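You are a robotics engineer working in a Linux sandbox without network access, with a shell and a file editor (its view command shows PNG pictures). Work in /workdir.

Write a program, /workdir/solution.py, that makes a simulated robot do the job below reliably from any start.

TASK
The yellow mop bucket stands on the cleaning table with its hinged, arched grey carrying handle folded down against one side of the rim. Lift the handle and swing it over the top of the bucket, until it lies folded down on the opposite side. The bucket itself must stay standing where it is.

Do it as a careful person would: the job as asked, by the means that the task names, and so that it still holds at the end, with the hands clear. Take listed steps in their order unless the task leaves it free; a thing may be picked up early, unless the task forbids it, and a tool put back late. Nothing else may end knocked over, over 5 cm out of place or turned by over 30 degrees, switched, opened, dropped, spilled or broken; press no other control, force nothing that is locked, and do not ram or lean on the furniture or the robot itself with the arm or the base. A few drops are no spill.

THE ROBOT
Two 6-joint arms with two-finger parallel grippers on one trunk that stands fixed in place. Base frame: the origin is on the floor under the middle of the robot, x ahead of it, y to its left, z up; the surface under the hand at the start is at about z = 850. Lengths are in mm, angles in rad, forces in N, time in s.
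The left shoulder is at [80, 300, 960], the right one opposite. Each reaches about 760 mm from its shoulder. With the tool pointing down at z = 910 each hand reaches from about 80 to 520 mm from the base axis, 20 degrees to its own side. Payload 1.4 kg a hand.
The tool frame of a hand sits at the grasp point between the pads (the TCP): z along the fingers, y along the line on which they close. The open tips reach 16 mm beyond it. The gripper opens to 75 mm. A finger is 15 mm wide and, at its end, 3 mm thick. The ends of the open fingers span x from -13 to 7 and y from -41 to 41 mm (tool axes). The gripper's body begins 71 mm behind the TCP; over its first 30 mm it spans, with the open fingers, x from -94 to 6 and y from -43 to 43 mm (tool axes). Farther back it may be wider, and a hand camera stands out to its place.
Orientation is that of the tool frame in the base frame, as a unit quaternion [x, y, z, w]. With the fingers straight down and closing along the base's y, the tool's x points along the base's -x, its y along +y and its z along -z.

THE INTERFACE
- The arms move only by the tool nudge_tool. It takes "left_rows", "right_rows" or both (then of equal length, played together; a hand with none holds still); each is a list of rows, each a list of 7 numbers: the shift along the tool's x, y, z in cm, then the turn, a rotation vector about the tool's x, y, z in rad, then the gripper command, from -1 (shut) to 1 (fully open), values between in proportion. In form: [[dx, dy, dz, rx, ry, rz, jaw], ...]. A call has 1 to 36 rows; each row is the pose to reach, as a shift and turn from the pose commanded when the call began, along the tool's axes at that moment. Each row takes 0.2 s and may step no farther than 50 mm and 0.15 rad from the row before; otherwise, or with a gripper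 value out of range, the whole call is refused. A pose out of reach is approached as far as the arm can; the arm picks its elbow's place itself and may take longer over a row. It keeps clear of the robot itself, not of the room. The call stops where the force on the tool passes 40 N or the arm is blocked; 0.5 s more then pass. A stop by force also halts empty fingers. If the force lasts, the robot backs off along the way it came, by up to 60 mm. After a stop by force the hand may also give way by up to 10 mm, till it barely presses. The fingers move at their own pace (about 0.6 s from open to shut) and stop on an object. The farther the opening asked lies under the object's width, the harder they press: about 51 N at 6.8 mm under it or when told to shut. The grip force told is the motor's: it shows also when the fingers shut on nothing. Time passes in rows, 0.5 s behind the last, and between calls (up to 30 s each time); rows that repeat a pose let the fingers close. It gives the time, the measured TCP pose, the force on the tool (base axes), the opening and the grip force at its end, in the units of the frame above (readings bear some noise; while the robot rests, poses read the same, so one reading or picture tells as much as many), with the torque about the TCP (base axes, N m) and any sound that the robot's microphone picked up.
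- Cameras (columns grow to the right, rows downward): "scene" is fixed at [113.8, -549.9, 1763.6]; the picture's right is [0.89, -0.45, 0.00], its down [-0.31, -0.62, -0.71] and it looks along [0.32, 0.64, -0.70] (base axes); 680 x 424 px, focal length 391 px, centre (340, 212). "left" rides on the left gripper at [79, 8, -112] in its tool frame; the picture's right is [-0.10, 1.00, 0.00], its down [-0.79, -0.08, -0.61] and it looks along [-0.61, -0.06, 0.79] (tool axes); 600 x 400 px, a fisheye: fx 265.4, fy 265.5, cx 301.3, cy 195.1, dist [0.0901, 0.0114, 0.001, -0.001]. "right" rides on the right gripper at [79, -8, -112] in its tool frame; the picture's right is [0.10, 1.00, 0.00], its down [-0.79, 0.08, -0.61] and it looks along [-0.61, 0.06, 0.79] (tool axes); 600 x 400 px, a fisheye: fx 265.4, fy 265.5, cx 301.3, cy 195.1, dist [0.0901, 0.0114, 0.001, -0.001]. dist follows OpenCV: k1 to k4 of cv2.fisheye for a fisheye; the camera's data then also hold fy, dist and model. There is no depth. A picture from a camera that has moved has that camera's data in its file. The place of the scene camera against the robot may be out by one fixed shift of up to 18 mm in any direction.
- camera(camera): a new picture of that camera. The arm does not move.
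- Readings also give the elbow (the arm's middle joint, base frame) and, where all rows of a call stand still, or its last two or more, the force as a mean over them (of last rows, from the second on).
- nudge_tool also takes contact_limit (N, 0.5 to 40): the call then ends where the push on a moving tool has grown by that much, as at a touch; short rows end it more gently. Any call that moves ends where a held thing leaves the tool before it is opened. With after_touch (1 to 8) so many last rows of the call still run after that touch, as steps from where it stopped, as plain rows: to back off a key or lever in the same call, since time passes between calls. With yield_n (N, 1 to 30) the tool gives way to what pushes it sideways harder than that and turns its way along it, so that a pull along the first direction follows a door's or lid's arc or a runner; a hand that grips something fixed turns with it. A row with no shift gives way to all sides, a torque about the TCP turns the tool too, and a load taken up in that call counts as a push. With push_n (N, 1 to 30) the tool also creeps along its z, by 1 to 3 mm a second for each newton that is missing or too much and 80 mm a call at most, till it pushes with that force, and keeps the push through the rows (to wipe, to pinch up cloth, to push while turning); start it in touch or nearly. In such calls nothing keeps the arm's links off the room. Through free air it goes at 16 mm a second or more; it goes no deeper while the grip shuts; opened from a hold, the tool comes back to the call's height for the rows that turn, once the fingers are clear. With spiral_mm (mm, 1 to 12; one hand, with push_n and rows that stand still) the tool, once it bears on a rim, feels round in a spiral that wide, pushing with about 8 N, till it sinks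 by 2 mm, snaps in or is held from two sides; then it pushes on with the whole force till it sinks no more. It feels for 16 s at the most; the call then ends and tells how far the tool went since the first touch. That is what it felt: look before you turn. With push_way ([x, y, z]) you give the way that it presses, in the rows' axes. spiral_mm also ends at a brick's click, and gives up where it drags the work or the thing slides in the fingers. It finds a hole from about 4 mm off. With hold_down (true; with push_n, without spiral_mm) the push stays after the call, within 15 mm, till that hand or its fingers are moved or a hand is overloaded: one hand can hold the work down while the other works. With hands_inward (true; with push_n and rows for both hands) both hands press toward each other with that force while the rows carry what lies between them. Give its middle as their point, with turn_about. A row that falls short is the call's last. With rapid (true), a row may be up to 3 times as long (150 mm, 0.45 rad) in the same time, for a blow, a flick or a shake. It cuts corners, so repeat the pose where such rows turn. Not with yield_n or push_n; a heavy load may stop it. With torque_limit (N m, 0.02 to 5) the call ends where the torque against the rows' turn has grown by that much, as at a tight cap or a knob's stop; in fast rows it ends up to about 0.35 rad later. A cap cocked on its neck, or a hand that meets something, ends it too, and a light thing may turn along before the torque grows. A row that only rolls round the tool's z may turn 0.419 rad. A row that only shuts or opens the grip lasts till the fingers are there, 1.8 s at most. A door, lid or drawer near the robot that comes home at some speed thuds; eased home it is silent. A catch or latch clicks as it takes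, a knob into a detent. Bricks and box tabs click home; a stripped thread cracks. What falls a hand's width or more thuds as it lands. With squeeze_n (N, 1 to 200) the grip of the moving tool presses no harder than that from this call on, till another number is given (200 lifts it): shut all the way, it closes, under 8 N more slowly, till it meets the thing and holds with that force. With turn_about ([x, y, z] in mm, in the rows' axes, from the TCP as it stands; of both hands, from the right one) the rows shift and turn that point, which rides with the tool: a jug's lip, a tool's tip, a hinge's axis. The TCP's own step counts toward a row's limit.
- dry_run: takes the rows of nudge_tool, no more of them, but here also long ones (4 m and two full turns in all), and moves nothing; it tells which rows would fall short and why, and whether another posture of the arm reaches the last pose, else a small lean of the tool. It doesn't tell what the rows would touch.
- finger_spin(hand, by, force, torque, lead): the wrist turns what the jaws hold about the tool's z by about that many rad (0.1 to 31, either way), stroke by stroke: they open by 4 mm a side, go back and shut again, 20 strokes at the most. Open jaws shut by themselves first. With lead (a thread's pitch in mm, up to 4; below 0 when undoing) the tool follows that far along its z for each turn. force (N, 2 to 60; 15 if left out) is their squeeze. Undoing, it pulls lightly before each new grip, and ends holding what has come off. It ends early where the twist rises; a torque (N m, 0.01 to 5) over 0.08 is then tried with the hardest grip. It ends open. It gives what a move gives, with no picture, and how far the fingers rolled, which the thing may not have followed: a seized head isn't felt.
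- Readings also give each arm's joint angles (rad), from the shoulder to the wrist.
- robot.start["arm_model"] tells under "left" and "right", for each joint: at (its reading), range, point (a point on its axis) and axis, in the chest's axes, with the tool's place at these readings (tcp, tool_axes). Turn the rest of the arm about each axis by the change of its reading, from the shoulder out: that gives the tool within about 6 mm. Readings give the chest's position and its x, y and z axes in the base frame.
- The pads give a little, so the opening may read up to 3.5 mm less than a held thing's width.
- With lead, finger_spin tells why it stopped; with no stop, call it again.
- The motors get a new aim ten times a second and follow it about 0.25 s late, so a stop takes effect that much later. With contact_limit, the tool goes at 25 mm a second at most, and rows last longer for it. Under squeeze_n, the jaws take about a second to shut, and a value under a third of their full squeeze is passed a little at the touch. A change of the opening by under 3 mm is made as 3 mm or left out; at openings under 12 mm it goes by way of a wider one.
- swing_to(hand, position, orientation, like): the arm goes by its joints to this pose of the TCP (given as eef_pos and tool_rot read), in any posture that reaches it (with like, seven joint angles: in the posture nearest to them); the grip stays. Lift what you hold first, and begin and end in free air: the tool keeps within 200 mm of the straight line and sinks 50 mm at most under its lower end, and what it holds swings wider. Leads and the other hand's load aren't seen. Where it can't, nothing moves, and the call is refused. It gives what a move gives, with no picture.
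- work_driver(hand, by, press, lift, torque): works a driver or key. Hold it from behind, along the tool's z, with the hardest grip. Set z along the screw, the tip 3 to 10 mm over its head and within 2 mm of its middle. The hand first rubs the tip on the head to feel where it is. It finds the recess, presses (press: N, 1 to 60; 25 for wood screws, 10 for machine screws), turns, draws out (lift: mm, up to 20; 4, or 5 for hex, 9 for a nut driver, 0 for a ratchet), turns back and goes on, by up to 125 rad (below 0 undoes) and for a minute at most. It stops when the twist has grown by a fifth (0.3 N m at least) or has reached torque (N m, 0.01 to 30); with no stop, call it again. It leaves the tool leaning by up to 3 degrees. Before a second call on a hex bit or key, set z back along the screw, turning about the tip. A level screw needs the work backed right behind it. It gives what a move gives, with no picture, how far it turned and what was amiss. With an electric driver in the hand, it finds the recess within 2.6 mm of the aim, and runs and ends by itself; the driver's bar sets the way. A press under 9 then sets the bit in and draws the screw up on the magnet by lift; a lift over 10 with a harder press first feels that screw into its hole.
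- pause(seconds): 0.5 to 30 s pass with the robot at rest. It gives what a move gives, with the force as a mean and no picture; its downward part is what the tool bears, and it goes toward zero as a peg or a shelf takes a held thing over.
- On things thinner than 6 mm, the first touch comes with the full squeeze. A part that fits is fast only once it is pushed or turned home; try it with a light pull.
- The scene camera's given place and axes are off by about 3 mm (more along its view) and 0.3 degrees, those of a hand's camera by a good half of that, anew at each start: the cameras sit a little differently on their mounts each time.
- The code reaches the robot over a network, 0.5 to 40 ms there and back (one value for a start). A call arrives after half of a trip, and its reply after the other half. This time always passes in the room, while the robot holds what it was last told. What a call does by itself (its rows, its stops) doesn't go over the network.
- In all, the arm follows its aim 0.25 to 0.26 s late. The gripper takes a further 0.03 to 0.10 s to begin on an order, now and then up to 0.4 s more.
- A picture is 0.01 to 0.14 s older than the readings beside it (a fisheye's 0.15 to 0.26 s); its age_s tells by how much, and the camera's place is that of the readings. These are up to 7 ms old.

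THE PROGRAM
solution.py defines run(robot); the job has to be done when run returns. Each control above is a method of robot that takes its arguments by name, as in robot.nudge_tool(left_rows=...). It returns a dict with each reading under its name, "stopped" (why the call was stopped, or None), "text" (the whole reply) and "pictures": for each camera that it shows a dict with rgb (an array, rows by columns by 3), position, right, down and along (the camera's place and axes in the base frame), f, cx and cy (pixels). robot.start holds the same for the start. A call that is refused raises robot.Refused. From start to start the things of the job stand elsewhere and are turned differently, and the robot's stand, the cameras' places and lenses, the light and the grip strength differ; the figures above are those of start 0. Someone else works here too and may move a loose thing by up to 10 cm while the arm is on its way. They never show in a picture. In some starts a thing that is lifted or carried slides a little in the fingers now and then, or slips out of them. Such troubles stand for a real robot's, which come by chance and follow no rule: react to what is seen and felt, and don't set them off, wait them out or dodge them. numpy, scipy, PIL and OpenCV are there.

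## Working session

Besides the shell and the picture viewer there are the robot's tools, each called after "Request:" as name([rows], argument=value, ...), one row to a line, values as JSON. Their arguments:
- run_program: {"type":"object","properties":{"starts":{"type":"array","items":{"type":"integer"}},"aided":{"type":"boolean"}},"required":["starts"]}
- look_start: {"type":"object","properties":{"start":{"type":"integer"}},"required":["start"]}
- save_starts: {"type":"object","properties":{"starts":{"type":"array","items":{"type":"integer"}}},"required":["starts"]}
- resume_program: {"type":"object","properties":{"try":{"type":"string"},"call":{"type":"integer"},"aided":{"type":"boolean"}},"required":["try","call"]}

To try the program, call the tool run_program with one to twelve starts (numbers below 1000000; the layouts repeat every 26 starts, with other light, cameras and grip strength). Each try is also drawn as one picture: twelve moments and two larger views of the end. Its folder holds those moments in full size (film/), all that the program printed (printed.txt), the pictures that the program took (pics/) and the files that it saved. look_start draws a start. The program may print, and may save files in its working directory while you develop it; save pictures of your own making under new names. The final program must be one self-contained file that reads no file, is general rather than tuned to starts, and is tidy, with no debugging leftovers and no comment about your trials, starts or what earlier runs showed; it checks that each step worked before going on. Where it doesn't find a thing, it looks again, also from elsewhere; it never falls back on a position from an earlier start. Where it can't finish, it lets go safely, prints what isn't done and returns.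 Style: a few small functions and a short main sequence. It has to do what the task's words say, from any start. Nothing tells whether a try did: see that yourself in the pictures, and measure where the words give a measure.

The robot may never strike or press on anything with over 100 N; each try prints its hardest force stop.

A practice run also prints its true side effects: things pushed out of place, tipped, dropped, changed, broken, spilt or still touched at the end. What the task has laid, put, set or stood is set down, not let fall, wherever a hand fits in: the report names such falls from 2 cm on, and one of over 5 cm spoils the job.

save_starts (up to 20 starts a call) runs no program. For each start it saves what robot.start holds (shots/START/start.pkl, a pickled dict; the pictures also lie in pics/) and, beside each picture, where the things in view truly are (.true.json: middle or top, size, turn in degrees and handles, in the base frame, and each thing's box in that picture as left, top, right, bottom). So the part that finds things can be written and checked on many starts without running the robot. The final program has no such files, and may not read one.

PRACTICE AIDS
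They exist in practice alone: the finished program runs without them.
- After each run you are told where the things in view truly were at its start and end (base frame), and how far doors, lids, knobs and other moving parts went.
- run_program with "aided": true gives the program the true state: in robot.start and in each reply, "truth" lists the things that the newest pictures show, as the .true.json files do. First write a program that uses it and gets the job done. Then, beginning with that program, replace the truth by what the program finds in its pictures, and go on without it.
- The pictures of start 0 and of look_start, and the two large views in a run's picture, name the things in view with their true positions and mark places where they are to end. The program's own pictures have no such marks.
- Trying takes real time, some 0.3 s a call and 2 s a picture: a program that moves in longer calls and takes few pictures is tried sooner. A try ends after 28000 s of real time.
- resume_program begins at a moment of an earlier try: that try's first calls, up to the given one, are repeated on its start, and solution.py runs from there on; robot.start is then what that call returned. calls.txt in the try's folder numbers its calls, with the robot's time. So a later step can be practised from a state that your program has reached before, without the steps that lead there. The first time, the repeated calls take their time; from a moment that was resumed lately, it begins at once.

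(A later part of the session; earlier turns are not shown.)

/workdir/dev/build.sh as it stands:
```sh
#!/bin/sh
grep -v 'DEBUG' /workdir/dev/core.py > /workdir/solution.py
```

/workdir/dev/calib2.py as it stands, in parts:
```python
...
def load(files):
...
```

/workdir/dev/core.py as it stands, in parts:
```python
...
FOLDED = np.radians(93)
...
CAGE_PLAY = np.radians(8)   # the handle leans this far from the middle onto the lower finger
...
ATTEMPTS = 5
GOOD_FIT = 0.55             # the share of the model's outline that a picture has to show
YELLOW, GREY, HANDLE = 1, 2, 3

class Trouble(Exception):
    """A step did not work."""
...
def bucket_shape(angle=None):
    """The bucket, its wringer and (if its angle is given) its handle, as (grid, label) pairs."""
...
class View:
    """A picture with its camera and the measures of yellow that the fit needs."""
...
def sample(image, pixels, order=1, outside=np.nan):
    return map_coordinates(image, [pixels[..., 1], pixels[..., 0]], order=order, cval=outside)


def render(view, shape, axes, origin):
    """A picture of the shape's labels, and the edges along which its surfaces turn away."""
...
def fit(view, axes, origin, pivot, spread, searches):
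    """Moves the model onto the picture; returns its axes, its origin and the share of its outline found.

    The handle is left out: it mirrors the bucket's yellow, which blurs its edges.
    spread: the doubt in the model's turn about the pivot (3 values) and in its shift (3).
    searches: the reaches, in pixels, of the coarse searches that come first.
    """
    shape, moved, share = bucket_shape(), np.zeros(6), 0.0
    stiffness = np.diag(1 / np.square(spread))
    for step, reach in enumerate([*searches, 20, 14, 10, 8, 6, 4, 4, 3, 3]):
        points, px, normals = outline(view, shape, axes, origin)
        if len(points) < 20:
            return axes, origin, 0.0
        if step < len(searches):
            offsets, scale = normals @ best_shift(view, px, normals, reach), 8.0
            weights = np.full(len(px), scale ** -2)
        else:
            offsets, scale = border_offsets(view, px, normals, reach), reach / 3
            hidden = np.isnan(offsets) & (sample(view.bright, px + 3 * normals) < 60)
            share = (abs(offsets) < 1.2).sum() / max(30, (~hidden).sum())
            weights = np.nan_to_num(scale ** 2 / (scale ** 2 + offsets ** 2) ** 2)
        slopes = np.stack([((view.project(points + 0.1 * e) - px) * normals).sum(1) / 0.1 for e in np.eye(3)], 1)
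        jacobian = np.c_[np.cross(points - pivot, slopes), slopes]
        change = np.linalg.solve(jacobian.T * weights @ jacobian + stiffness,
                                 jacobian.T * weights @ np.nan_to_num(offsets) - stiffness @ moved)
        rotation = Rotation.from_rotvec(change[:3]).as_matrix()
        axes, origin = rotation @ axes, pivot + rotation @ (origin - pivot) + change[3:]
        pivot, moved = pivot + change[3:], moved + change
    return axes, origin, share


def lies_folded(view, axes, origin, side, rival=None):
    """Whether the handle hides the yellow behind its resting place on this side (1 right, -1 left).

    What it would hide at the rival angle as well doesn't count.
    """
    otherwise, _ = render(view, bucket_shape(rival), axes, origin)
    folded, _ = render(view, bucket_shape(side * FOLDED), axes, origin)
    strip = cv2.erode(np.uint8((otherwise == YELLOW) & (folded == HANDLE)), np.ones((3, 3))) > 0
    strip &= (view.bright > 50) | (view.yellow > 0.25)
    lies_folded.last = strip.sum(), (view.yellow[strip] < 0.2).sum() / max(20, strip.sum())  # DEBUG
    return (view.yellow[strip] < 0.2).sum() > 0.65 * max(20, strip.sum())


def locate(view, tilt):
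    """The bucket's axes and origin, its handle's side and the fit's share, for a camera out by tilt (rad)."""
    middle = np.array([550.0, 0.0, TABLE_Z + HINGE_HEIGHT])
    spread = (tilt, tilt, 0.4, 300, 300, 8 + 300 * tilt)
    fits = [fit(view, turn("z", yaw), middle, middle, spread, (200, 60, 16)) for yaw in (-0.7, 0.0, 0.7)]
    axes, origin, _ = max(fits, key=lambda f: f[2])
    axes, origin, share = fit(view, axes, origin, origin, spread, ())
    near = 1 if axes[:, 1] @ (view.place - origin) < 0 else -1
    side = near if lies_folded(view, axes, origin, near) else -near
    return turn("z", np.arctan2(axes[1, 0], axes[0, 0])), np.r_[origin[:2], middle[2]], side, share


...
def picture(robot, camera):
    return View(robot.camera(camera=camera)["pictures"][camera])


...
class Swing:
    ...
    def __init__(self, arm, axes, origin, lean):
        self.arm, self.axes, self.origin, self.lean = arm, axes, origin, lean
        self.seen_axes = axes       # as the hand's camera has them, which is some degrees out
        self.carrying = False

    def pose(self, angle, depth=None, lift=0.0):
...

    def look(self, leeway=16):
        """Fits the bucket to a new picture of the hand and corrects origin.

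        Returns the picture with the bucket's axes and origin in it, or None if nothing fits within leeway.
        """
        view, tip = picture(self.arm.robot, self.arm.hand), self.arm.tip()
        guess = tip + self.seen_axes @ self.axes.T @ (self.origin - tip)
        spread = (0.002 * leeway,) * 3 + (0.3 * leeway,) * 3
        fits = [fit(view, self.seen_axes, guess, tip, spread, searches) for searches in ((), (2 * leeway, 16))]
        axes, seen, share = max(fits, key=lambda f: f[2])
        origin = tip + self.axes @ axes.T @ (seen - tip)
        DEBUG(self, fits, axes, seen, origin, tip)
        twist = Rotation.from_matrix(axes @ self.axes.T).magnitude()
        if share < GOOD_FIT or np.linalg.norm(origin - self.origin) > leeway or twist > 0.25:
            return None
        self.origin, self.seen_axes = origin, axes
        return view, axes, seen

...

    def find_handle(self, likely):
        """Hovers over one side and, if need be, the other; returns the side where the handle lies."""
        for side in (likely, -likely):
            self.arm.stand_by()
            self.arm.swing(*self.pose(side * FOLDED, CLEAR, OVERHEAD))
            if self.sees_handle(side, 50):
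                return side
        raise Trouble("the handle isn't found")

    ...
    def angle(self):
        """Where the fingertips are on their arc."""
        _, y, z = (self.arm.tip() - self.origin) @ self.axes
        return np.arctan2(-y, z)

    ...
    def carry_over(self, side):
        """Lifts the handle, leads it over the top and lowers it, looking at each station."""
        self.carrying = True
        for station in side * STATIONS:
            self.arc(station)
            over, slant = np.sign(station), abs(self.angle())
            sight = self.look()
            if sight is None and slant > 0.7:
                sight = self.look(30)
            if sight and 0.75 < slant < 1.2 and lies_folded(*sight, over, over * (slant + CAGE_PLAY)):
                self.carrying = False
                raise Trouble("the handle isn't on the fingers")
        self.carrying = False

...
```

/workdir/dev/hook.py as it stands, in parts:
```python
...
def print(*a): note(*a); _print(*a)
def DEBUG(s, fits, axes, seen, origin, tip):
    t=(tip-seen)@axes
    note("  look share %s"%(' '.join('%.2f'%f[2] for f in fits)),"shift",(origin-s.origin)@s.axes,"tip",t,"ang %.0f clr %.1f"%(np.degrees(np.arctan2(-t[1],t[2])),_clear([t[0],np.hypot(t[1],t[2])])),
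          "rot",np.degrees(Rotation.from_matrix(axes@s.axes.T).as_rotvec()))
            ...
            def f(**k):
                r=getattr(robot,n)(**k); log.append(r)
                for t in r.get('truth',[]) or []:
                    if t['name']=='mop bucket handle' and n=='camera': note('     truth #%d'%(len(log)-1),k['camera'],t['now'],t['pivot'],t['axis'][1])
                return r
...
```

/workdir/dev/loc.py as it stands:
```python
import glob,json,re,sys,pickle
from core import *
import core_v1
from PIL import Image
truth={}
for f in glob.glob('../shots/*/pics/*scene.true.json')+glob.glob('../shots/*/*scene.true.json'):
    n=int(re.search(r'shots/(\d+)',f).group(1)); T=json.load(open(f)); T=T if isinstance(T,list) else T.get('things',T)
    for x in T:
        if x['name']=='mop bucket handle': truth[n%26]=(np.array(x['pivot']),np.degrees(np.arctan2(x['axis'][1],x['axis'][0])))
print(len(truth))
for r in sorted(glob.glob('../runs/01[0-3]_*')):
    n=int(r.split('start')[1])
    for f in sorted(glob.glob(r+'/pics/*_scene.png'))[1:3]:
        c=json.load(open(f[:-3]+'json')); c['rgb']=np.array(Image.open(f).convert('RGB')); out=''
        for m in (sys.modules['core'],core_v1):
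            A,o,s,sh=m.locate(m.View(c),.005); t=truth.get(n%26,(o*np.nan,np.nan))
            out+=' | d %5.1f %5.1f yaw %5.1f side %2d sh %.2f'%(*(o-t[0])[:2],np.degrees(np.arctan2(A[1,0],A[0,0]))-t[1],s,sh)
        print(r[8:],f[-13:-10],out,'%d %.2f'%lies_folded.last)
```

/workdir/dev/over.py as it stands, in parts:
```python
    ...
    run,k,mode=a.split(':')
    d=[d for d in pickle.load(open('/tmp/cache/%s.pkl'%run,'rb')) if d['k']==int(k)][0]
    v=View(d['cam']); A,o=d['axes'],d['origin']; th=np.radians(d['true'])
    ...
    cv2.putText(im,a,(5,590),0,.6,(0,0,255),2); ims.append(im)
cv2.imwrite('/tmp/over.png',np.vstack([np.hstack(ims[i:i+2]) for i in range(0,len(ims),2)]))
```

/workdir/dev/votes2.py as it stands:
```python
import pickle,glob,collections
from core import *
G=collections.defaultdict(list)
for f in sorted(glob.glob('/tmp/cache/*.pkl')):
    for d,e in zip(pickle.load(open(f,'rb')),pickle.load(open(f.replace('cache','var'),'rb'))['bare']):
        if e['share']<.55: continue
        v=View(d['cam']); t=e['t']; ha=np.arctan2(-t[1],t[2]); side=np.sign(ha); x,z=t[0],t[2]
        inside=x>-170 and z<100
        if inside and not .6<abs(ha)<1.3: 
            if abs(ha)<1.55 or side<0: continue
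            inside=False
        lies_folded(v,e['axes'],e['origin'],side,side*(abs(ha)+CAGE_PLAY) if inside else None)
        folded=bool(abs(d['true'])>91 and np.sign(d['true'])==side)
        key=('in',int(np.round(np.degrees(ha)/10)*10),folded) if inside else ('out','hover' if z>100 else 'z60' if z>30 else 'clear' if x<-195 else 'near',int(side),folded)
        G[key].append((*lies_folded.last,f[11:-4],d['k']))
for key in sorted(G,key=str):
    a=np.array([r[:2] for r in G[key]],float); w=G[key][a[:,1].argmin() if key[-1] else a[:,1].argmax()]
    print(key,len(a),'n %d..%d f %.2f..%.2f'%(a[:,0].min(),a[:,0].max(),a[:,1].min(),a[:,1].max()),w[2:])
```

```bash
cd /workdir/dev && sed -i "s/\['bare'\]/[sys.argv[1]]/; s/^import pickle/import sys,pickle/" votes2.py && (python3 votes2.py w.15 > /tmp/a.txt & python3 votes2.py occl > /tmp/b.txt; wait; paste /tmp/a.txt /tmp/b.txt | column -t -s$'\t')
cat > over2.py <<'E'
import sys,pickle,cv2
from core import *
ims=[]
for a in sys.argv[1:]:
    run,k,mode=a.split(':')
    d=[d for d in pickle.load(open('/tmp/cache/%s.pkl'%run,'rb')) if d['k']==int(k)][0]
    e=[d for d in pickle.load(open('/tmp/var/%s.pkl'%run,'rb'))[mode] if d['k']==int(k)][0]
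    v=View(d['cam']); A,o=e['axes'],e['origin']; side=np.sign(-e['t'][1])
    print(a,round(e['share'],2),e['t'].round(1),e['rot'].round(1),d['true'])
    lab,_=render(v,bucket_shape(side*FOLDED),A,o)
    im=np.ascontiguousarray(d['cam']['rgb'][:250,:,::-1]).copy()
    for l,c in ((YELLOW,(0,255,0)),(HANDLE,(0,0,255))):
        cv2.drawContours(im,cv2.findContours(np.uint8(lab==l),cv2.RETR_LIST,cv2.CHAIN_APPROX_NONE)[0],-1,c,1)
    cv2.putText(im,a,(5,240),0,.6,(0,0,255),2); ims.append(im)
cv2.imwrite('/tmp/over.png',np.vstack([np.hstack(ims[i:i+2]) for i in range(0,len(ims),2)]))
E
python3 over2.py 010_start30:8:bare 010_start30:8:w.15 010_start30:11:bare 010_start30:11:w.15 010_start30:20:bare 010_start30:20:w.15 007_start18:39:bare 007_start18:39:w.15
```

```text
010_start30:8:bare 0.64 [-227.1  -96.7  125.8] [2.6 2.7 0.2] 93.0
010_start30:8:w.15 0.7 [-242.2  -87.9  132.9] [2.3 1.6 1.7] 93.0
010_start30:11:bare 0.74 [-190.   -93.5   53.6] [ 2.2  2.9 -0.4] 93.0
010_start30:11:w.15 0.88 [-207.7  -83.7   55.4] [2.1 2.7 0.8] 93.0
010_start30:20:bare 0.94 [-146.6  -90.5   -1.9] [ 2.3  2.3 -2.2] 93.0
010_start30:20:w.15 0.99 [-156.7  -82.3   -2.8] [2.6 3.5 0.6] 93.0
007_start18:39:bare 0.83 [-159.3   72.5   37.7] [3.9 1.6 3. ] -73.2
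007_start18:39:w.15 0.96 [-159.9   69.8   37.9] [ 4.   1.7 -0.8] -73.2bash: column: command not found
```

View /tmp/over.png

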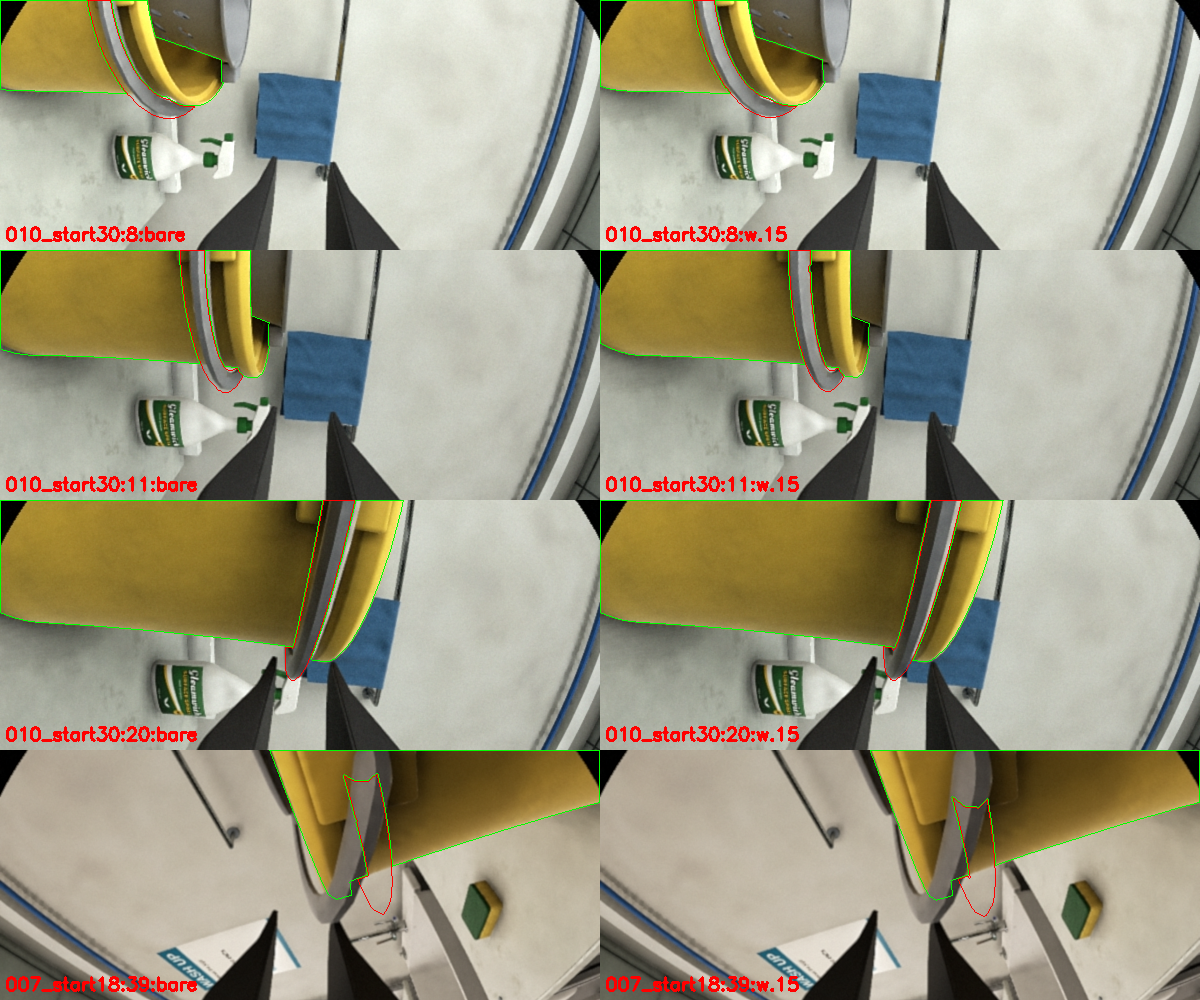

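```bash
cat /tmp/a.txt; echo; cat /tmp/b.txt | grep -v "'in', 40"
```

```text
('in', -30, False) 3 n 4752..5451 f 0.00..0.01 ('011_start8', 116)
('in', -40, False) 19 n 667..6051 f 0.00..0.06 ('007_start18', 35)
('in', -50, False) 36 n 1008..4494 f 0.00..0.11 ('006_start18', 22)
('in', -60, False) 52 n 808..3252 f 0.00..0.15 ('006_start21', 38)
('in', -70, False) 34 n 430..2586 f 0.01..0.16 ('010_start36', 74)
('in', 40, False) 26 n 3264..5850 f 0.01..0.04 ('011_start6', 42)
('in', 50, False) 6 n 2576..3326 f 0.01..0.05 ('010_start32', 37)
('in', 50, True) 1 n 4241..4241 f 1.00..1.00 ('006_start18', 31)
('in', 60, False) 41 n 1851..3573 f 0.01..0.08 ('011_start0', 39)
('in', 60, True) 1 n 3386..3386 f 0.98..0.98 ('006_start18', 33)
('in', 70, False) 45 n 1445..3203 f 0.02..0.11 ('011_start0', 36)
('in', 70, True) 3 n 1897..2890 f 0.96..1.00 ('006_start18', 35)
('out', 'clear', -1, False) 1 n 1667..1667 f 0.14..0.14 ('006_start18', 11)
('out', 'clear', -1, True) 31 n 1611..1934 f 0.90..1.00 ('013_start46', 110)
('out', 'clear', 1, True) 47 n 1297..2012 f 0.92..1.00 ('013_start46', 15)
('out', 'hover', -1, False) 4 n 1694..2144 f 0.03..0.12 ('006_start18', 8)
('out', 'hover', -1, True) 2 n 1785..2406 f 0.95..0.98 ('011_start9', 73)
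('out', 'hover', 1, True) 47 n 1822..3213 f 0.91..1.00 ('011_start0', 8)
('out', 'near', -1, False) 1 n 2208..2208 f 0.17..0.17 ('006_start18', 14)
('out', 'near', 1, True) 89 n 1700..3755 f 0.86..1.00 ('013_start46', 48)
('out', 'z60', -1, True) 1 n 2812..2812 f 1.00..1.00 ('011_start9', 65)
('out', 'z60', 1, True) 55 n 873..2779 f 0.44..1.00 ('009_start0', 40)

('in', -30, False) 9 n 2715..5906 f 0.00..0.05 ('011_start1', 66)
('in', -40, False) 10 n 1045..5213 f 0.00..0.36 ('007_start18', 35)
('in', -50, False) 37 n 1051..4396 f 0.00..0.12 ('006_start18', 22)
('in', -60, False) 50 n 938..3260 f 0.01..0.22 ('007_start18', 39)
('in', -70, False) 35 n 520..2638 f 0.01..0.30 ('010_start36', 74)
('in', 50, False) 6 n 2500..3376 f 0.01..0.05 ('010_start32', 37)
('in', 50, True) 1 n 4252..4252 f 0.99..0.99 ('006_start18', 31)
('in', 60, False) 40 n 1980..3640 f 0.01..0.22 ('009_start1', 33)
('in', 60, True) 2 n 2028..3387 f 0.98..1.00 ('006_start18', 33)
('in', 70, False) 42 n 1331..3295 f 0.01..0.18 ('010_start35', 31)
('in', 70, True) 4 n 1997..2864 f 0.96..1.00 ('006_start18', 35)
('out', 'clear', -1, False) 1 n 1664..1664 f 0.13..0.13 ('006_start18', 11)
('out', 'clear', -1, True) 31 n 1593..1998 f 0.83..1.00 ('011_start15', 82)
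('out', 'clear', 1, True) 47 n 1284..2011 f 0.88..1.00 ('010_start30', 13)
('out', 'hover', -1, False) 4 n 1693..2158 f 0.03..0.12 ('006_start18', 8)
('out', 'hover', -1, True) 2 n 1650..2430 f 0.87..0.94 ('011_start18', 69)
('out', 'hover', 1, True) 47 n 1797..3186 f 0.73..1.00 ('010_start30', 8)
('out', 'near', -1, False) 1 n 2207..2207 f 0.17..0.17 ('006_start18', 14)
('out', 'near', 1, False) 3 n 2529..2571 f 0.44..0.46 ('009_start1', 41)
('out', 'near', 1, True) 92 n 1679..3733 f 0.44..1.00 ('009_start0', 40)
('out', 'z60', -1, True) 1 n 2752..2752 f 0.99..0.99 ('011_start9', 65)
('out', 'z60', 1, False) 1 n 2504..2504 f 0.32..0.32 ('010_start35', 34)
('out', 'z60', 1, True) 50 n 876..2645 f 0.74..1.00 ('010_start30', 11)
```

```bash
cd /workdir/dev && cp core_v1.py core.py && python3 - <<'E'
p='core.py'
s=open(p).read()
def rep(a,b):
    global s
    assert s.count(a)==1,(a,s.count(a))
    s=s.replace(a,b)
rep('''GOOD_FIT = 0.55             # the share of the model's outline that a picture has to show
''','''GOOD_FIT = 0.55             # the share of the bucket's outline that a picture has to show
HANDLE_WEIGHT = 0.15        # the handle's edges count less in a fit, since it mirrors the yellow
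''')
rep('''    """Moves the model onto the picture; returns its axes, its origin and the share of its outline found.''',
'''    """Moves the model onto the picture; returns its axes, its origin and the share of the bucket's outline found.''')
rep('''            hidden = np.isnan(offsets) & (sample(view.bright, px + 3 * normals) < 60)
            share = (abs(offsets) < 1.2).sum() / max(30, (~hidden).sum())
            weights = np.nan_to_num(scale ** 2 / (scale ** 2 + offsets ** 2) ** 2)
''','''            hidden = np.isnan(offsets) & (sample(view.bright, px + 3 * normals) < 60)
            counted = ~hidden & (labels != HANDLE)
            share = (abs(offsets[counted]) < 1.2).sum() / max(30, counted.sum())
            weights = np.nan_to_num(scale ** 2 / (scale ** 2 + offsets ** 2) ** 2)
            weights[labels == HANDLE] *= HANDLE_WEIGHT
''')
i=s.index("def lies_folded("); j=s.index("def locate(")
s=s[:i]+'''def lies_folded(view, axes, origin, side, rival=None):
    """Whether the handle hides the yellow behind its resting place on this side (1 right, -1 left).

    What it would hide at the rival angle as well doesn't count.
    """
    otherwise, _ = render(view, bucket_shape(rival), axes, origin)
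    folded, _ = render(view, bucket_shape(side * FOLDED), axes, origin)
    strip = cv2.erode(np.uint8((otherwise == YELLOW) & (folded == HANDLE)), np.ones((3, 3))) > 0
    strip &= (view.bright > 50) | (view.yellow > 0.25)
    lies_folded.last = strip.sum(), (view.yellow[strip] < 0.2).sum() / max(20, strip.sum())  # DEBUG
    return (view.yellow[strip] < 0.2).sum() > 0.6 * max(20, strip.sum())


'''+s[j:]
i=s.index("    def look(self"); j=s.index("    def find_handle(self")
s=s[:i]+'''    def look(self, angle, leeway=16):
        """Fits the bucket, with its handle at about this angle, to a new picture of the hand; corrects origin.

        Returns the picture with the bucket's axes and origin in it, or None if nothing fits within leeway.
        """
        view, tip = picture(self.arm.robot, self.arm.hand), self.arm.tip()
        guess = tip + self.seen_axes @ self.axes.T @ (self.origin - tip)
        spread = (0.002 * leeway,) * 3 + (0.3 * leeway,) * 3 + (0.05 if self.carrying else 0.002,)
        fits = [fit(view, self.seen_axes, guess, angle, tip, spread, searches) for searches in ((), (2 * leeway, 16))]
        axes, seen, share = max(fits, key=lambda f: f[2])
        origin = tip + self.axes @ axes.T @ (seen - tip)
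        DEBUG(self, angle, fits, axes, seen, origin, tip)
        twist = Rotation.from_matrix(axes @ self.axes.T).magnitude()
        if share < GOOD_FIT or np.linalg.norm(origin - self.origin) > leeway or twist > 0.25:
            return None
        self.origin, self.seen_axes = origin, axes
        return view, axes, seen

    def sees_handle(self, side, leeway=16):
        """Whether the handle lies folded on this side; the bucket has to be where it is expected."""
        sight = self.look(side * FOLDED, leeway)
        if sight is None:
            raise Trouble("the bucket isn't where it was seen")
        return lies_folded(*sight, side)

'''+s[j:]
i=s.index("            over, slant = np.sign(station)"); j=s.index("                self.carrying = False\n                raise")
s=s[:i]+'''            over, slant = np.sign(station), abs(self.angle())
            borne = over * min(slant + CAGE_PLAY, FOLDED)
            sight = self.look(borne)
            if sight is None and slant > 0.7:
                sight = self.look(borne, 30)
            if sight and 0.75 < slant < 1.2 and lies_folded(*sight, over, borne):
'''+s[j:]
open(p,'w').write(s)
h=open('hook.py').read()
h=h.replace("def DEBUG(s, fits,","def DEBUG(s, handle, fits,").replace('"  look share %s"%(','"  look %4.0f share %s"%(np.degrees(handle),')
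open('hook.py','w').write(h)
E
awk 'length>120' core.py; python3 loc.py | awk '{print $1,$2,$5,$6,$8,$10,$12,$(NF)}' | tr '\n' ';' | fold -w 200; cat stats.py; cat core.py hook.py > ../solution.py
```

```text
26       26;010_start26 006 1.7 -23.7 -0.4 1 0.81 1.00;010_start27 006 5.1 -5.9 0.0 1 0.81 1.00;010_start28 006 -0.7 0.6 0.2 1 0.88 0.02;010_start29 006 -14.8 -3.7 -1.3 1 0.84 1.00;010_start30 006 -16
.1 -22.7 -0.3 1 0.72 1.00;010_start31 006 -1.9 -14.8 -0.4 1 0.95 1.00;010_start32 006 -7.7 -3.4 -1.0 1 0.93 1.00;010_start33 006 -5.6 5.6 -0.6 1 0.89 1.00;010_start34 006 -9.3 -4.0 -0.5 1 0.78 1.00;01
0_start35 006 2.1 15.5 0.2 1 0.91 0.02;010_start36 006 -7.8 -2.4 -0.4 1 0.84 1.00;010_start37 006 -10.5 -0.1 0.4 1 0.95 0.05;011_start0 006 0.9 -9.8 -0.4 1 0.84 1.00;011_start0 013 0.2 -10.5 -0.5 1 0.
82 1.00;011_start1 006 4.4 -13.7 0.1 1 0.80 1.00;011_start1 018 4.0 -14.3 0.3 1 0.80 1.00;011_start15 006 0.2 14.1 0.3 1 0.91 0.04;011_start18 007 -4.8 3.1 0.0 1 0.89 0.03;011_start18 079 -5.2 3.5 -0.
1 -1 0.88 1.00;011_start19 007 -5.7 -4.5 -0.1 1 0.85 1.00;011_start21 007 -8.2 1.0 0.2 1 0.90 0.09;011_start3 006 -1.1 -0.6 -0.1 1 0.91 0.03;011_start3 041 -1.0 -0.8 -0.1 1 0.92 0.03;011_start4 006 -1
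0.5 -10.5 -0.2 1 0.80 1.00;011_start5 006 -5.5 -0.3 -0.6 1 0.87 1.00;011_start6 006 1.0 -1.1 -0.9 1 0.84 1.00;011_start8 006 -9.9 -18.7 0.1 1 0.71 1.00;011_start8 069 -10.0 -18.7 -0.0 1 0.70 1.00;011_
start9 006 4.3 -2.1 -0.1 1 0.87 0.04;011_start9 081 3.9 -1.0 -0.4 -1 0.84 1.00;012_start38 006 -7.3 2.3 -0.1 1 0.84 1.00;012_start39 006 -0.3 5.4 0.1 1 0.95 1.00;012_start40 006 2.7 7.4 -0.3 1 0.88 0.
05;012_start41 006 -13.1 -10.5 -0.4 1 0.90 1.00;012_start42 006 -0.8 -5.5 -0.7 1 0.91 1.00;012_start42 029 -0.8 -5.3 -0.8 1 0.90 1.00;012_start43 006 -1.7 -18.3 -0.3 1 0.79 1.00;012_start44 006 -11.5 
6.7 -0.1 1 0.86 0.04;012_start45 006 -14.4 -10.3 -0.6 1 0.86 1.00;012_start46 006 3.8 -11.4 -0.4 1 0.68 0.99;012_start46 026 4.0 -11.6 -0.4 1 0.68 0.99;012_start47 006 -7.6 -6.6 0.2 1 0.91 1.00;012_st
art48 006 -7.3 -8.1 -0.5 1 0.84 1.00;012_start48 020 -7.0 -7.8 -0.5 1 0.84 1.00;012_start49 006 9.8 1.5 -0.4 1 0.79 1.00;013_start42 006 -0.8 -5.5 -0.8 1 0.91 1.00;013_start42 024 -0.8 -5.6 -0.8 1 0.9
2 1.00;013_start46 006 3.7 -11.3 -0.4 1 0.68 0.99;013_start46 022 4.0 -11.7 -0.4 1 0.69 0.99;013_start48 006 -7.3 -8.1 -0.5 1 0.84 1.00;import sys,re,glob,numpy as np
np.set_printoptions(precision=1,suppress=True,linewidth=200)
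allc=[]
for f in sys.argv[1:]:
    L=[];ev=[];lag=[]
    for l in open(f+'/notes.txt'):
        m=re.match(r'\s+look\s+(\S+) share (.*) shift \[(.*?)\] tip \[(.*?)\] ang (\S+) clr (\S+) rot \[(.*?)\]',l)
        if m: L.append((max(map(float,m[2].split())),np.linalg.norm(list(map(float,m[3].split()))),float(m[5]),float(m[6]),np.linalg.norm(list(map(float,m[7].split()))),float(m[4].split()[0])))
        elif l.startswith('  arc'): lag.append(list(map(float,re.search(r'\[(.*)\]',l)[1].split())))
        elif l[0] not in ' [' and 'lies folded' not in l: ev.append((len(L),l.strip()))
    L=np.array(L); c=L[(abs(L[:,2])>54)&(L[:,5]>-172),3]; allc+=list(c)
    print(f[5:],'minshare %.2f'%L[:,0].min(),'first shift %.0f later %.0f'%(L[0,1],L[1:,1].max()),'rot %.1f'%L[:,4].max(),'lag',abs(np.array(lag)).max(0),'clr',c,ev)
print(np.mean(allc),np.std(allc),min(allc),max(allc))
```

Request:
run_program(starts=[42,46,48,36,30,18,19,24,21,15], aided=true)

```text
start 42: the program ran to its end; ended at 71 s after 82 calls; force stops 0; side effects: none; picture: runs/014_start42/film.png
truly, at the start (base frame, mm): mop bucket handle middle [518.0, 50.0, 1091.0], turned to 93.0 degrees (shut 93.0, open -93.0); mop bucket middle [526.0, 142.0, 995.0], turned -5.0 degrees; sponge middle [540.0, 500.0, 866.0]; spray bottle middle [740.0, -150.0, 985.0], turned -90.0 degrees; spray bottle trigger middle [740.0, -113.0, 1075.0], turned to -0.0 degrees (shut 0.0, open 20.0)
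truly, at the end (base frame, mm): mop bucket handle middle [534.0, 234.0, 1091.0], turned to -93.0 degrees (shut 93.0, open -93.0); sponge middle [540.0, 500.0, 866.0]; mop bucket middle [526.0, 142.0, 995.0], turned -5.0 degrees
truly, parts that move: mop bucket handle turns from 93 (shut) to -93 (open) degrees: 93 at the start, -93 to 93 on the way, -93 at the end; spray bottle trigger turns from 0 (shut) to 20 (open) degrees: -0 at the start, -0 to -0 on the way, -0 at the end
[ 525.  137. 1096.] 1 left 0.0
The handle lies folded down on the other side.

start 46: the program ran to its end; ended at 70 s after 83 calls; force stops 0; side effects: none; picture: runs/014_start46/film.png
truly, at the start (base frame, mm): mop bucket handle middle [628.0, -70.0, 1091.0], turned to 93.0 degrees (shut 93.0, open -93.0); sponge middle [540.0, 400.0, 866.0]; mop bucket middle [618.0, 22.0, 995.0], turned 6.0 degrees; water jug middle [780.0, 350.0, 922.0], turned -90.0 degrees
truly, at the end (base frame, mm): mop bucket handle middle [608.0, 114.0, 1091.0], turned to -93.0 degrees (shut 93.0, open -93.0); sponge middle [540.0, 400.0, 866.0]
truly, parts that move: mop bucket handle turns from 93 (shut) to -93 (open) degrees: 93 at the start, -93 to 93 on the way, -93 at the end; spray bottle trigger turns from 0 (shut) to 20 (open) degrees: -0 at the start, -0 to -0 on the way, -0 at the end
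[ 622.   11. 1096.] 1 right 0.0
The handle lies folded down on the other side.

start 48: the program ran to its end; ended at 78 s after 87 calls; force stops 0; side effects: none; picture: runs/014_start48/film.png
truly, at the start (base frame, mm): mop bucket handle middle [550.0, -30.0, 1091.0], turned to 93.0 degrees (shut 93.0, open -93.0); sponge middle [540.0, 400.0, 866.0]; mop bucket middle [524.0, 59.0, 995.0], turned 16.0 degrees; spray bottle middle [740.0, -250.0, 985.0], turned -90.0 degrees; water jug middle [780.0, 350.0, 922.0], turned -90.0 degrees; spray bottle trigger middle [740.0, -213.0, 1075.0], turned to -0.0 degrees (shut 0.0, open 20.0)
truly, at the end (base frame, mm): mop bucket handle middle [498.0, 148.0, 1091.0], turned to -93.0 degrees (shut 93.0, open -93.0); sponge middle [540.0, 400.0, 866.0]
truly, parts that move: mop bucket handle turns from 93 (shut) to -93 (open) degrees: 93 at the start, -93 to 93 on the way, -93 at the end; spray bottle trigger turns from 0 (shut) to 20 (open) degrees: -0 at the start, -0 to -0 on the way, -0 at the end
[ 517.   51. 1096.] 1 right 0.0
REFUSED swing
The handle lies folded down on the other side.

start 36: the program ran to its end; ended at 77 s after 88 calls; force stops 0; side effects: none; picture: runs/014_start36/film.png
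truly, at the start (base frame, mm): mop bucket handle middle [600.0, -75.0, 1091.0], turned to 93.0 degrees (shut 93.0, open -93.0); sponge middle [490.0, 350.0, 866.0]; spray bottle middle [690.0, -300.0, 985.0], turned -90.0 degrees; water jug middle [730.0, 300.0, 922.0], turned -90.0 degrees; spray bottle trigger middle [690.0, -263.0, 1075.0], turned to -0.0 degrees (shut 0.0, open 20.0); mop bucket middle [579.0, 15.0, 995.0], turned 13.0 degrees
truly, at the end (base frame, mm): mop bucket handle middle [558.0, 105.0, 1091.0], turned to -93.0 degrees (shut 93.0, open -93.0); sponge middle [490.0, 350.0, 866.0]
truly, parts that move: mop bucket handle turns from 93 (shut) to -93 (open) degrees: 93 at the start, -93 to 93 on the way, -93 at the end; spray bottle trigger turns from 0 (shut) to 20 (open) degrees: -0 at the start, -0 to -0 on the way, -0 at the end
[ 571.   13. 1096.] 1 right 0.0
REFUSED swing
The handle lies folded down on the other side.

start 30: the program ran to its end; ended at 78 s after 90 calls; force stops 0; side effects: none; picture: runs/014_start30/film.png
truly, at the start (base frame, mm): mop bucket handle middle [541.0, -14.0, 1091.0], turned to 93.0 degrees (shut 93.0, open -93.0); sponge middle [490.0, 450.0, 866.0]; mop bucket middle [519.0, 76.0, 995.0], turned 14.0 degrees; spray bottle middle [690.0, -200.0, 985.0], turned -90.0 degrees; water jug middle [730.0, 400.0, 922.0], turned -90.0 degrees; spray bottle trigger middle [690.0, -163.0, 1075.0], turned to -0.0 degrees (shut 0.0, open 20.0)
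truly, at the end (base frame, mm): mop bucket handle middle [497.0, 166.0, 1091.0], turned to -93.0 degrees (shut 93.0, open -93.0); sponge middle [490.0, 450.0, 866.0]
truly, parts that move: mop bucket handle turns from 93 (shut) to -93 (open) degrees: 93 at the start, -93 to 93 on the way, -93 at the end; spray bottle trigger turns from 0 (shut) to 20 (open) degrees: -0 at the start, -0 to -0 on the way, -0 at the end
[ 503.   53. 1096.] 1 right 0.0
REFUSED swing
The handle lies folded down on the other side.

start 18: the program ran to its end; ended at 78 s after 87 calls; force stops 0; side effects: none; picture: runs/014_start18/film.png
truly, at the start (base frame, mm): mop bucket handle middle [490.0, -4.0, 1091.0], turned to 93.0 degrees (shut 93.0, open -93.0); sponge middle [490.0, 450.0, 866.0]; mop bucket middle [487.0, 89.0, 995.0], turned 2.0 degrees; spray bottle middle [690.0, -200.0, 985.0], turned -90.0 degrees; water jug middle [730.0, 400.0, 922.0], turned -90.0 degrees; spray bottle trigger middle [690.0, -163.0, 1075.0], turned to -0.0 degrees (shut 0.0, open 20.0)
truly, at the end (base frame, mm): mop bucket handle middle [484.0, 182.0, 1091.0], turned to -93.0 degrees (shut 93.0, open -93.0); sponge middle [490.0, 450.0, 866.0]
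truly, parts that move: mop bucket handle turns from 93 (shut) to -93 (open) degrees: 93 at the start, -93 to 93 on the way, -93 at the end; spray bottle trigger turns from 0 (shut) to 20 (open) degrees: -0 at the start, -0 to -0 on the way, -0 at the end
[ 482.   92. 1096.] 1 right 16.0
REFUSED swing
The handle lies folded down on the other side.

start 19: the program ran to its end; ended at 76 s after 87 calls; force stops 0; side effects: none; picture: runs/014_start19/film.png
truly, at the start (base frame, mm): mop bucket handle middle [529.0, 56.0, 1091.0], turned to 93.0 degrees (shut 93.0, open -93.0); sponge middle [490.0, 500.0, 866.0]; mop bucket middle [500.0, 144.0, 995.0], turned 18.0 degrees; spray bottle middle [690.0, -150.0, 985.0], turned -90.0 degrees; spray bottle trigger middle [690.0, -113.0, 1075.0], turned to -0.0 degrees (shut 0.0, open 20.0)
truly, at the end (base frame, mm): mop bucket handle middle [471.0, 232.0, 1091.0], turned to -93.0 degrees (shut 93.0, open -93.0); sponge middle [490.0, 500.0, 866.0]; mop bucket middle [500.0, 144.0, 995.0], turned 18.0 degrees
truly, parts that move: mop bucket handle turns from 93 (shut) to -93 (open) degrees: 93 at the start, -93 to 93 on the way, -93 at the end; spray bottle trigger turns from 0 (shut) to 20 (open) degrees: -0 at the start, -0 to -0 on the way, -0 at the end
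[ 494.  140. 1096.] 1 right 0.0
The handle lies folded down on the other side.

start 24: the program ran to its end; ended at 77 s after 91 calls; force stops 0; side effects: none; picture: runs/014_start24/film.png
truly, at the start (base frame, mm): mop bucket handle middle [497.0, -89.0, 1091.0], turned to 93.0 degrees (shut 93.0, open -93.0); sponge middle [490.0, 400.0, 866.0]; spray bottle middle [690.0, -250.0, 985.0], turned -90.0 degrees; mop bucket middle [502.0, 4.0, 995.0], turned -3.0 degrees; water jug middle [730.0, 350.0, 922.0], turned -90.0 degrees; spray bottle trigger middle [690.0, -213.0, 1075.0], turned to -0.0 degrees (shut 0.0, open 20.0)
truly, at the end (base frame, mm): mop bucket handle middle [507.0, 96.0, 1091.0], turned to -93.0 degrees (shut 93.0, open -93.0); sponge middle [490.0, 400.0, 866.0]
truly, parts that move: mop bucket handle turns from 93 (shut) to -93 (open) degrees: 93 at the start, -93 to 93 on the way, -93 at the end; spray bottle trigger turns from 0 (shut) to 20 (open) degrees: -0 at the start, -0 to -0 on the way, -0 at the end
[ 508.   10. 1096.] 1 left -4.0
The handle lies folded down on the other side.

start 21: the program ran to its end; ended at 75 s after 87 calls; force stops 0; side effects: none; picture: runs/014_start21/film.png
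truly, at the start (base frame, mm): mop bucket handle middle [554.0, 47.0, 1091.0], turned to 93.0 degrees (shut 93.0, open -93.0); sponge middle [540.0, 500.0, 866.0]; mop bucket middle [579.0, 136.0, 995.0], turned -16.0 degrees; spray bottle middle [740.0, -150.0, 985.0], turned -90.0 degrees; spray bottle trigger middle [740.0, -113.0, 1075.0], turned to -0.0 degrees (shut 0.0, open 20.0)
truly, at the end (base frame, mm): mop bucket handle middle [604.0, 225.0, 1091.0], turned to -93.0 degrees (shut 93.0, open -93.0); sponge middle [540.0, 500.0, 866.0]
truly, parts that move: mop bucket handle turns from 93 (shut) to -93 (open) degrees: 93 at the start, -93 to 93 on the way, -93 at the end; spray bottle trigger turns from 0 (shut) to 20 (open) degrees: -0 at the start, -0 to -0 on the way, -0 at the end
[ 571.  137. 1096.] 1 left 0.0
REFUSED swing
The handle lies folded down on the other side.

start 15: the program ran to its end; ended at 72 s after 85 calls; force stops 0; side effects: none; picture: runs/014_start15/film.png
truly, at the start (base frame, mm): mop bucket handle middle [514.0, -61.0, 1091.0], turned to 93.0 degrees (shut 93.0, open -93.0); sponge middle [490.0, 350.0, 866.0]; spray bottle middle [690.0, -300.0, 985.0], turned -90.0 degrees; mop bucket middle [532.0, 30.0, 995.0], turned -11.0 degrees; water jug middle [730.0, 300.0, 922.0], turned -90.0 degrees; spray bottle trigger middle [690.0, -263.0, 1075.0], turned to -0.0 degrees (shut 0.0, open 20.0)
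truly, at the end (base frame, mm): mop bucket handle middle [550.0, 121.0, 1091.0], turned to -93.0 degrees (shut 93.0, open -93.0); sponge middle [490.0, 350.0, 866.0]
truly, parts that move: mop bucket handle turns from 93 (shut) to -93 (open) degrees: 93 at the start, -93 to 93 on the way, -93 at the end; spray bottle trigger turns from 0 (shut) to 20 (open) degrees: -0 at the start, -0 to -0 on the way, -0 at the end
[ 532.   44. 1096.] 1 left 0.0
The handle lies folded down on the other side.
```

```bash
cd /workdir && python3 dev/stats.py runs/014_start*; cat runs/014_start*/notes.txt | grep "folded?" | awk '{print $3,$5}' | sort | awk '{a[$1]=a[$1]" "$2} END{for(k in a) print k,a[k]}'; sh dev/build.sh; awk 'length>120' solution.py; grep -c DEBUG solution.py; cp solution.py dev/final_v2.py; md5sum solution.py
```

```text
014_start15 minshare 0.86 first shift 12 later 3 rot 2.7 lag [1.8 2.8 8.4] clr [5.1 3.6 5.5 7.5 5.3 5.1 4.2 4.3 5.6 3.8 4.1] []
014_start18 minshare 0.67 first shift 18 later 5 rot 5.6 lag [2.6 2.5 4.4] clr [4.8 5.3 5.8 8.  5.4 6.7 5.4 4.9 2.9 3.3 5.3] [(0, 'REFUSED swing')]
014_start19 minshare 0.79 first shift 10 later 3 rot 2.4 lag [1.9 1.8 5.6] clr [4.7 3.  4.1 5.  6.1 2.1 5.3 4.4 3.7 4.2 4.3] []
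014_start21 minshare 0.52 first shift 12 later 3 rot 4.4 lag [3.4 2.6 5.9] clr [6.  3.9 4.8 4.3 4.6 5.3 3.9 4.5 3.2 5.1 3.9 4.5] [(0, 'REFUSED swing')]
014_start24 minshare 0.75 first shift 29 later 4 rot 5.5 lag [1.8 3.  7. ] clr [4.3 4.3 4.7 5.9 5.9 5.7 6.1 0.6 3.  4.8 4.2] []
014_start30 minshare 0.77 first shift 34 later 4 rot 4.4 lag [1.9 1.7 4.5] clr [5.1 4.4 5.8 5.2 3.3 4.6 4.9 3.4 4.4 4.9 5.3] [(0, 'REFUSED swing')]
014_start36 minshare 0.65 first shift 10 later 5 rot 3.8 lag [1.8 1.7 6.1] clr [4.7 5.1 5.3 6.3 5.8 3.1 4.5 3.8 3.4 3.6 4.8] [(0, 'REFUSED swing')]
014_start42 minshare 0.75 first shift 6 later 4 rot 2.2 lag [1.3 1.9 6.1] clr [4.7 5.2 6.5 5.6 4.2 4.1 4.7 3.8 4.6 3.5 4.4] []
014_start46 minshare 0.78 first shift 22 later 8 rot 4.4 lag [4.7 2.4 8.7] clr [4.6 4.3 6.  3.4 4.3 5.1 4.4 2.4 3.7 3.2 3.5] []
014_start48 minshare 0.72 first shift 11 later 3 rot 3.3 lag [1.9 1.4 5.6] clr [6.8 3.9 4.7 3.4 3.9 3.7 4.  3.3 4.8 3.9 3.1] [(0, 'REFUSED swing')]
4.555855855855856 1.0902255890770136 0.6 8.0
True  0.91 0.91 0.92 0.93 0.93 0.93 0.95 0.95 0.96 0.96 0.97 0.97 0.98 0.98 0.98 0.98 0.98 0.98 0.99 0.99 0.99 0.99 0.99 0.99 0.99 0.99 0.99 0.99 0.99 0.99 0.99 0.99 0.99 1.00 1.00 1.00 1.00 1.00 1.00 1.00 1.00 1.00 1.00 1.00 1.00 1.00 1.00 1.00 1.00 1.00 1.00 1.00 1.00 1.00 1.00 1.00 1.00 1.00 1.00 1.00 1.00 1.00 1.00 1.00 1.00 1.00
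False  0.00 0.00 0.00 0.00 0.00 0.00 0.00 0.00 0.00 0.00 0.01 0.01 0.01 0.01 0.01 0.01 0.01 0.01 0.01 0.01 0.01 0.01 0.01 0.01 0.01 0.01 0.01 0.01 0.01 0.01 0.02 0.02 0.02 0.02 0.02 0.02 0.02 0.03 0.03 0.03 0.03 0.04 0.04 0.05 0.05 0.05 0.05 0.06 0.06 0.07 0.09 0.10 0.12
0
095f75579b829226c509944b721da53e  solution.py
```

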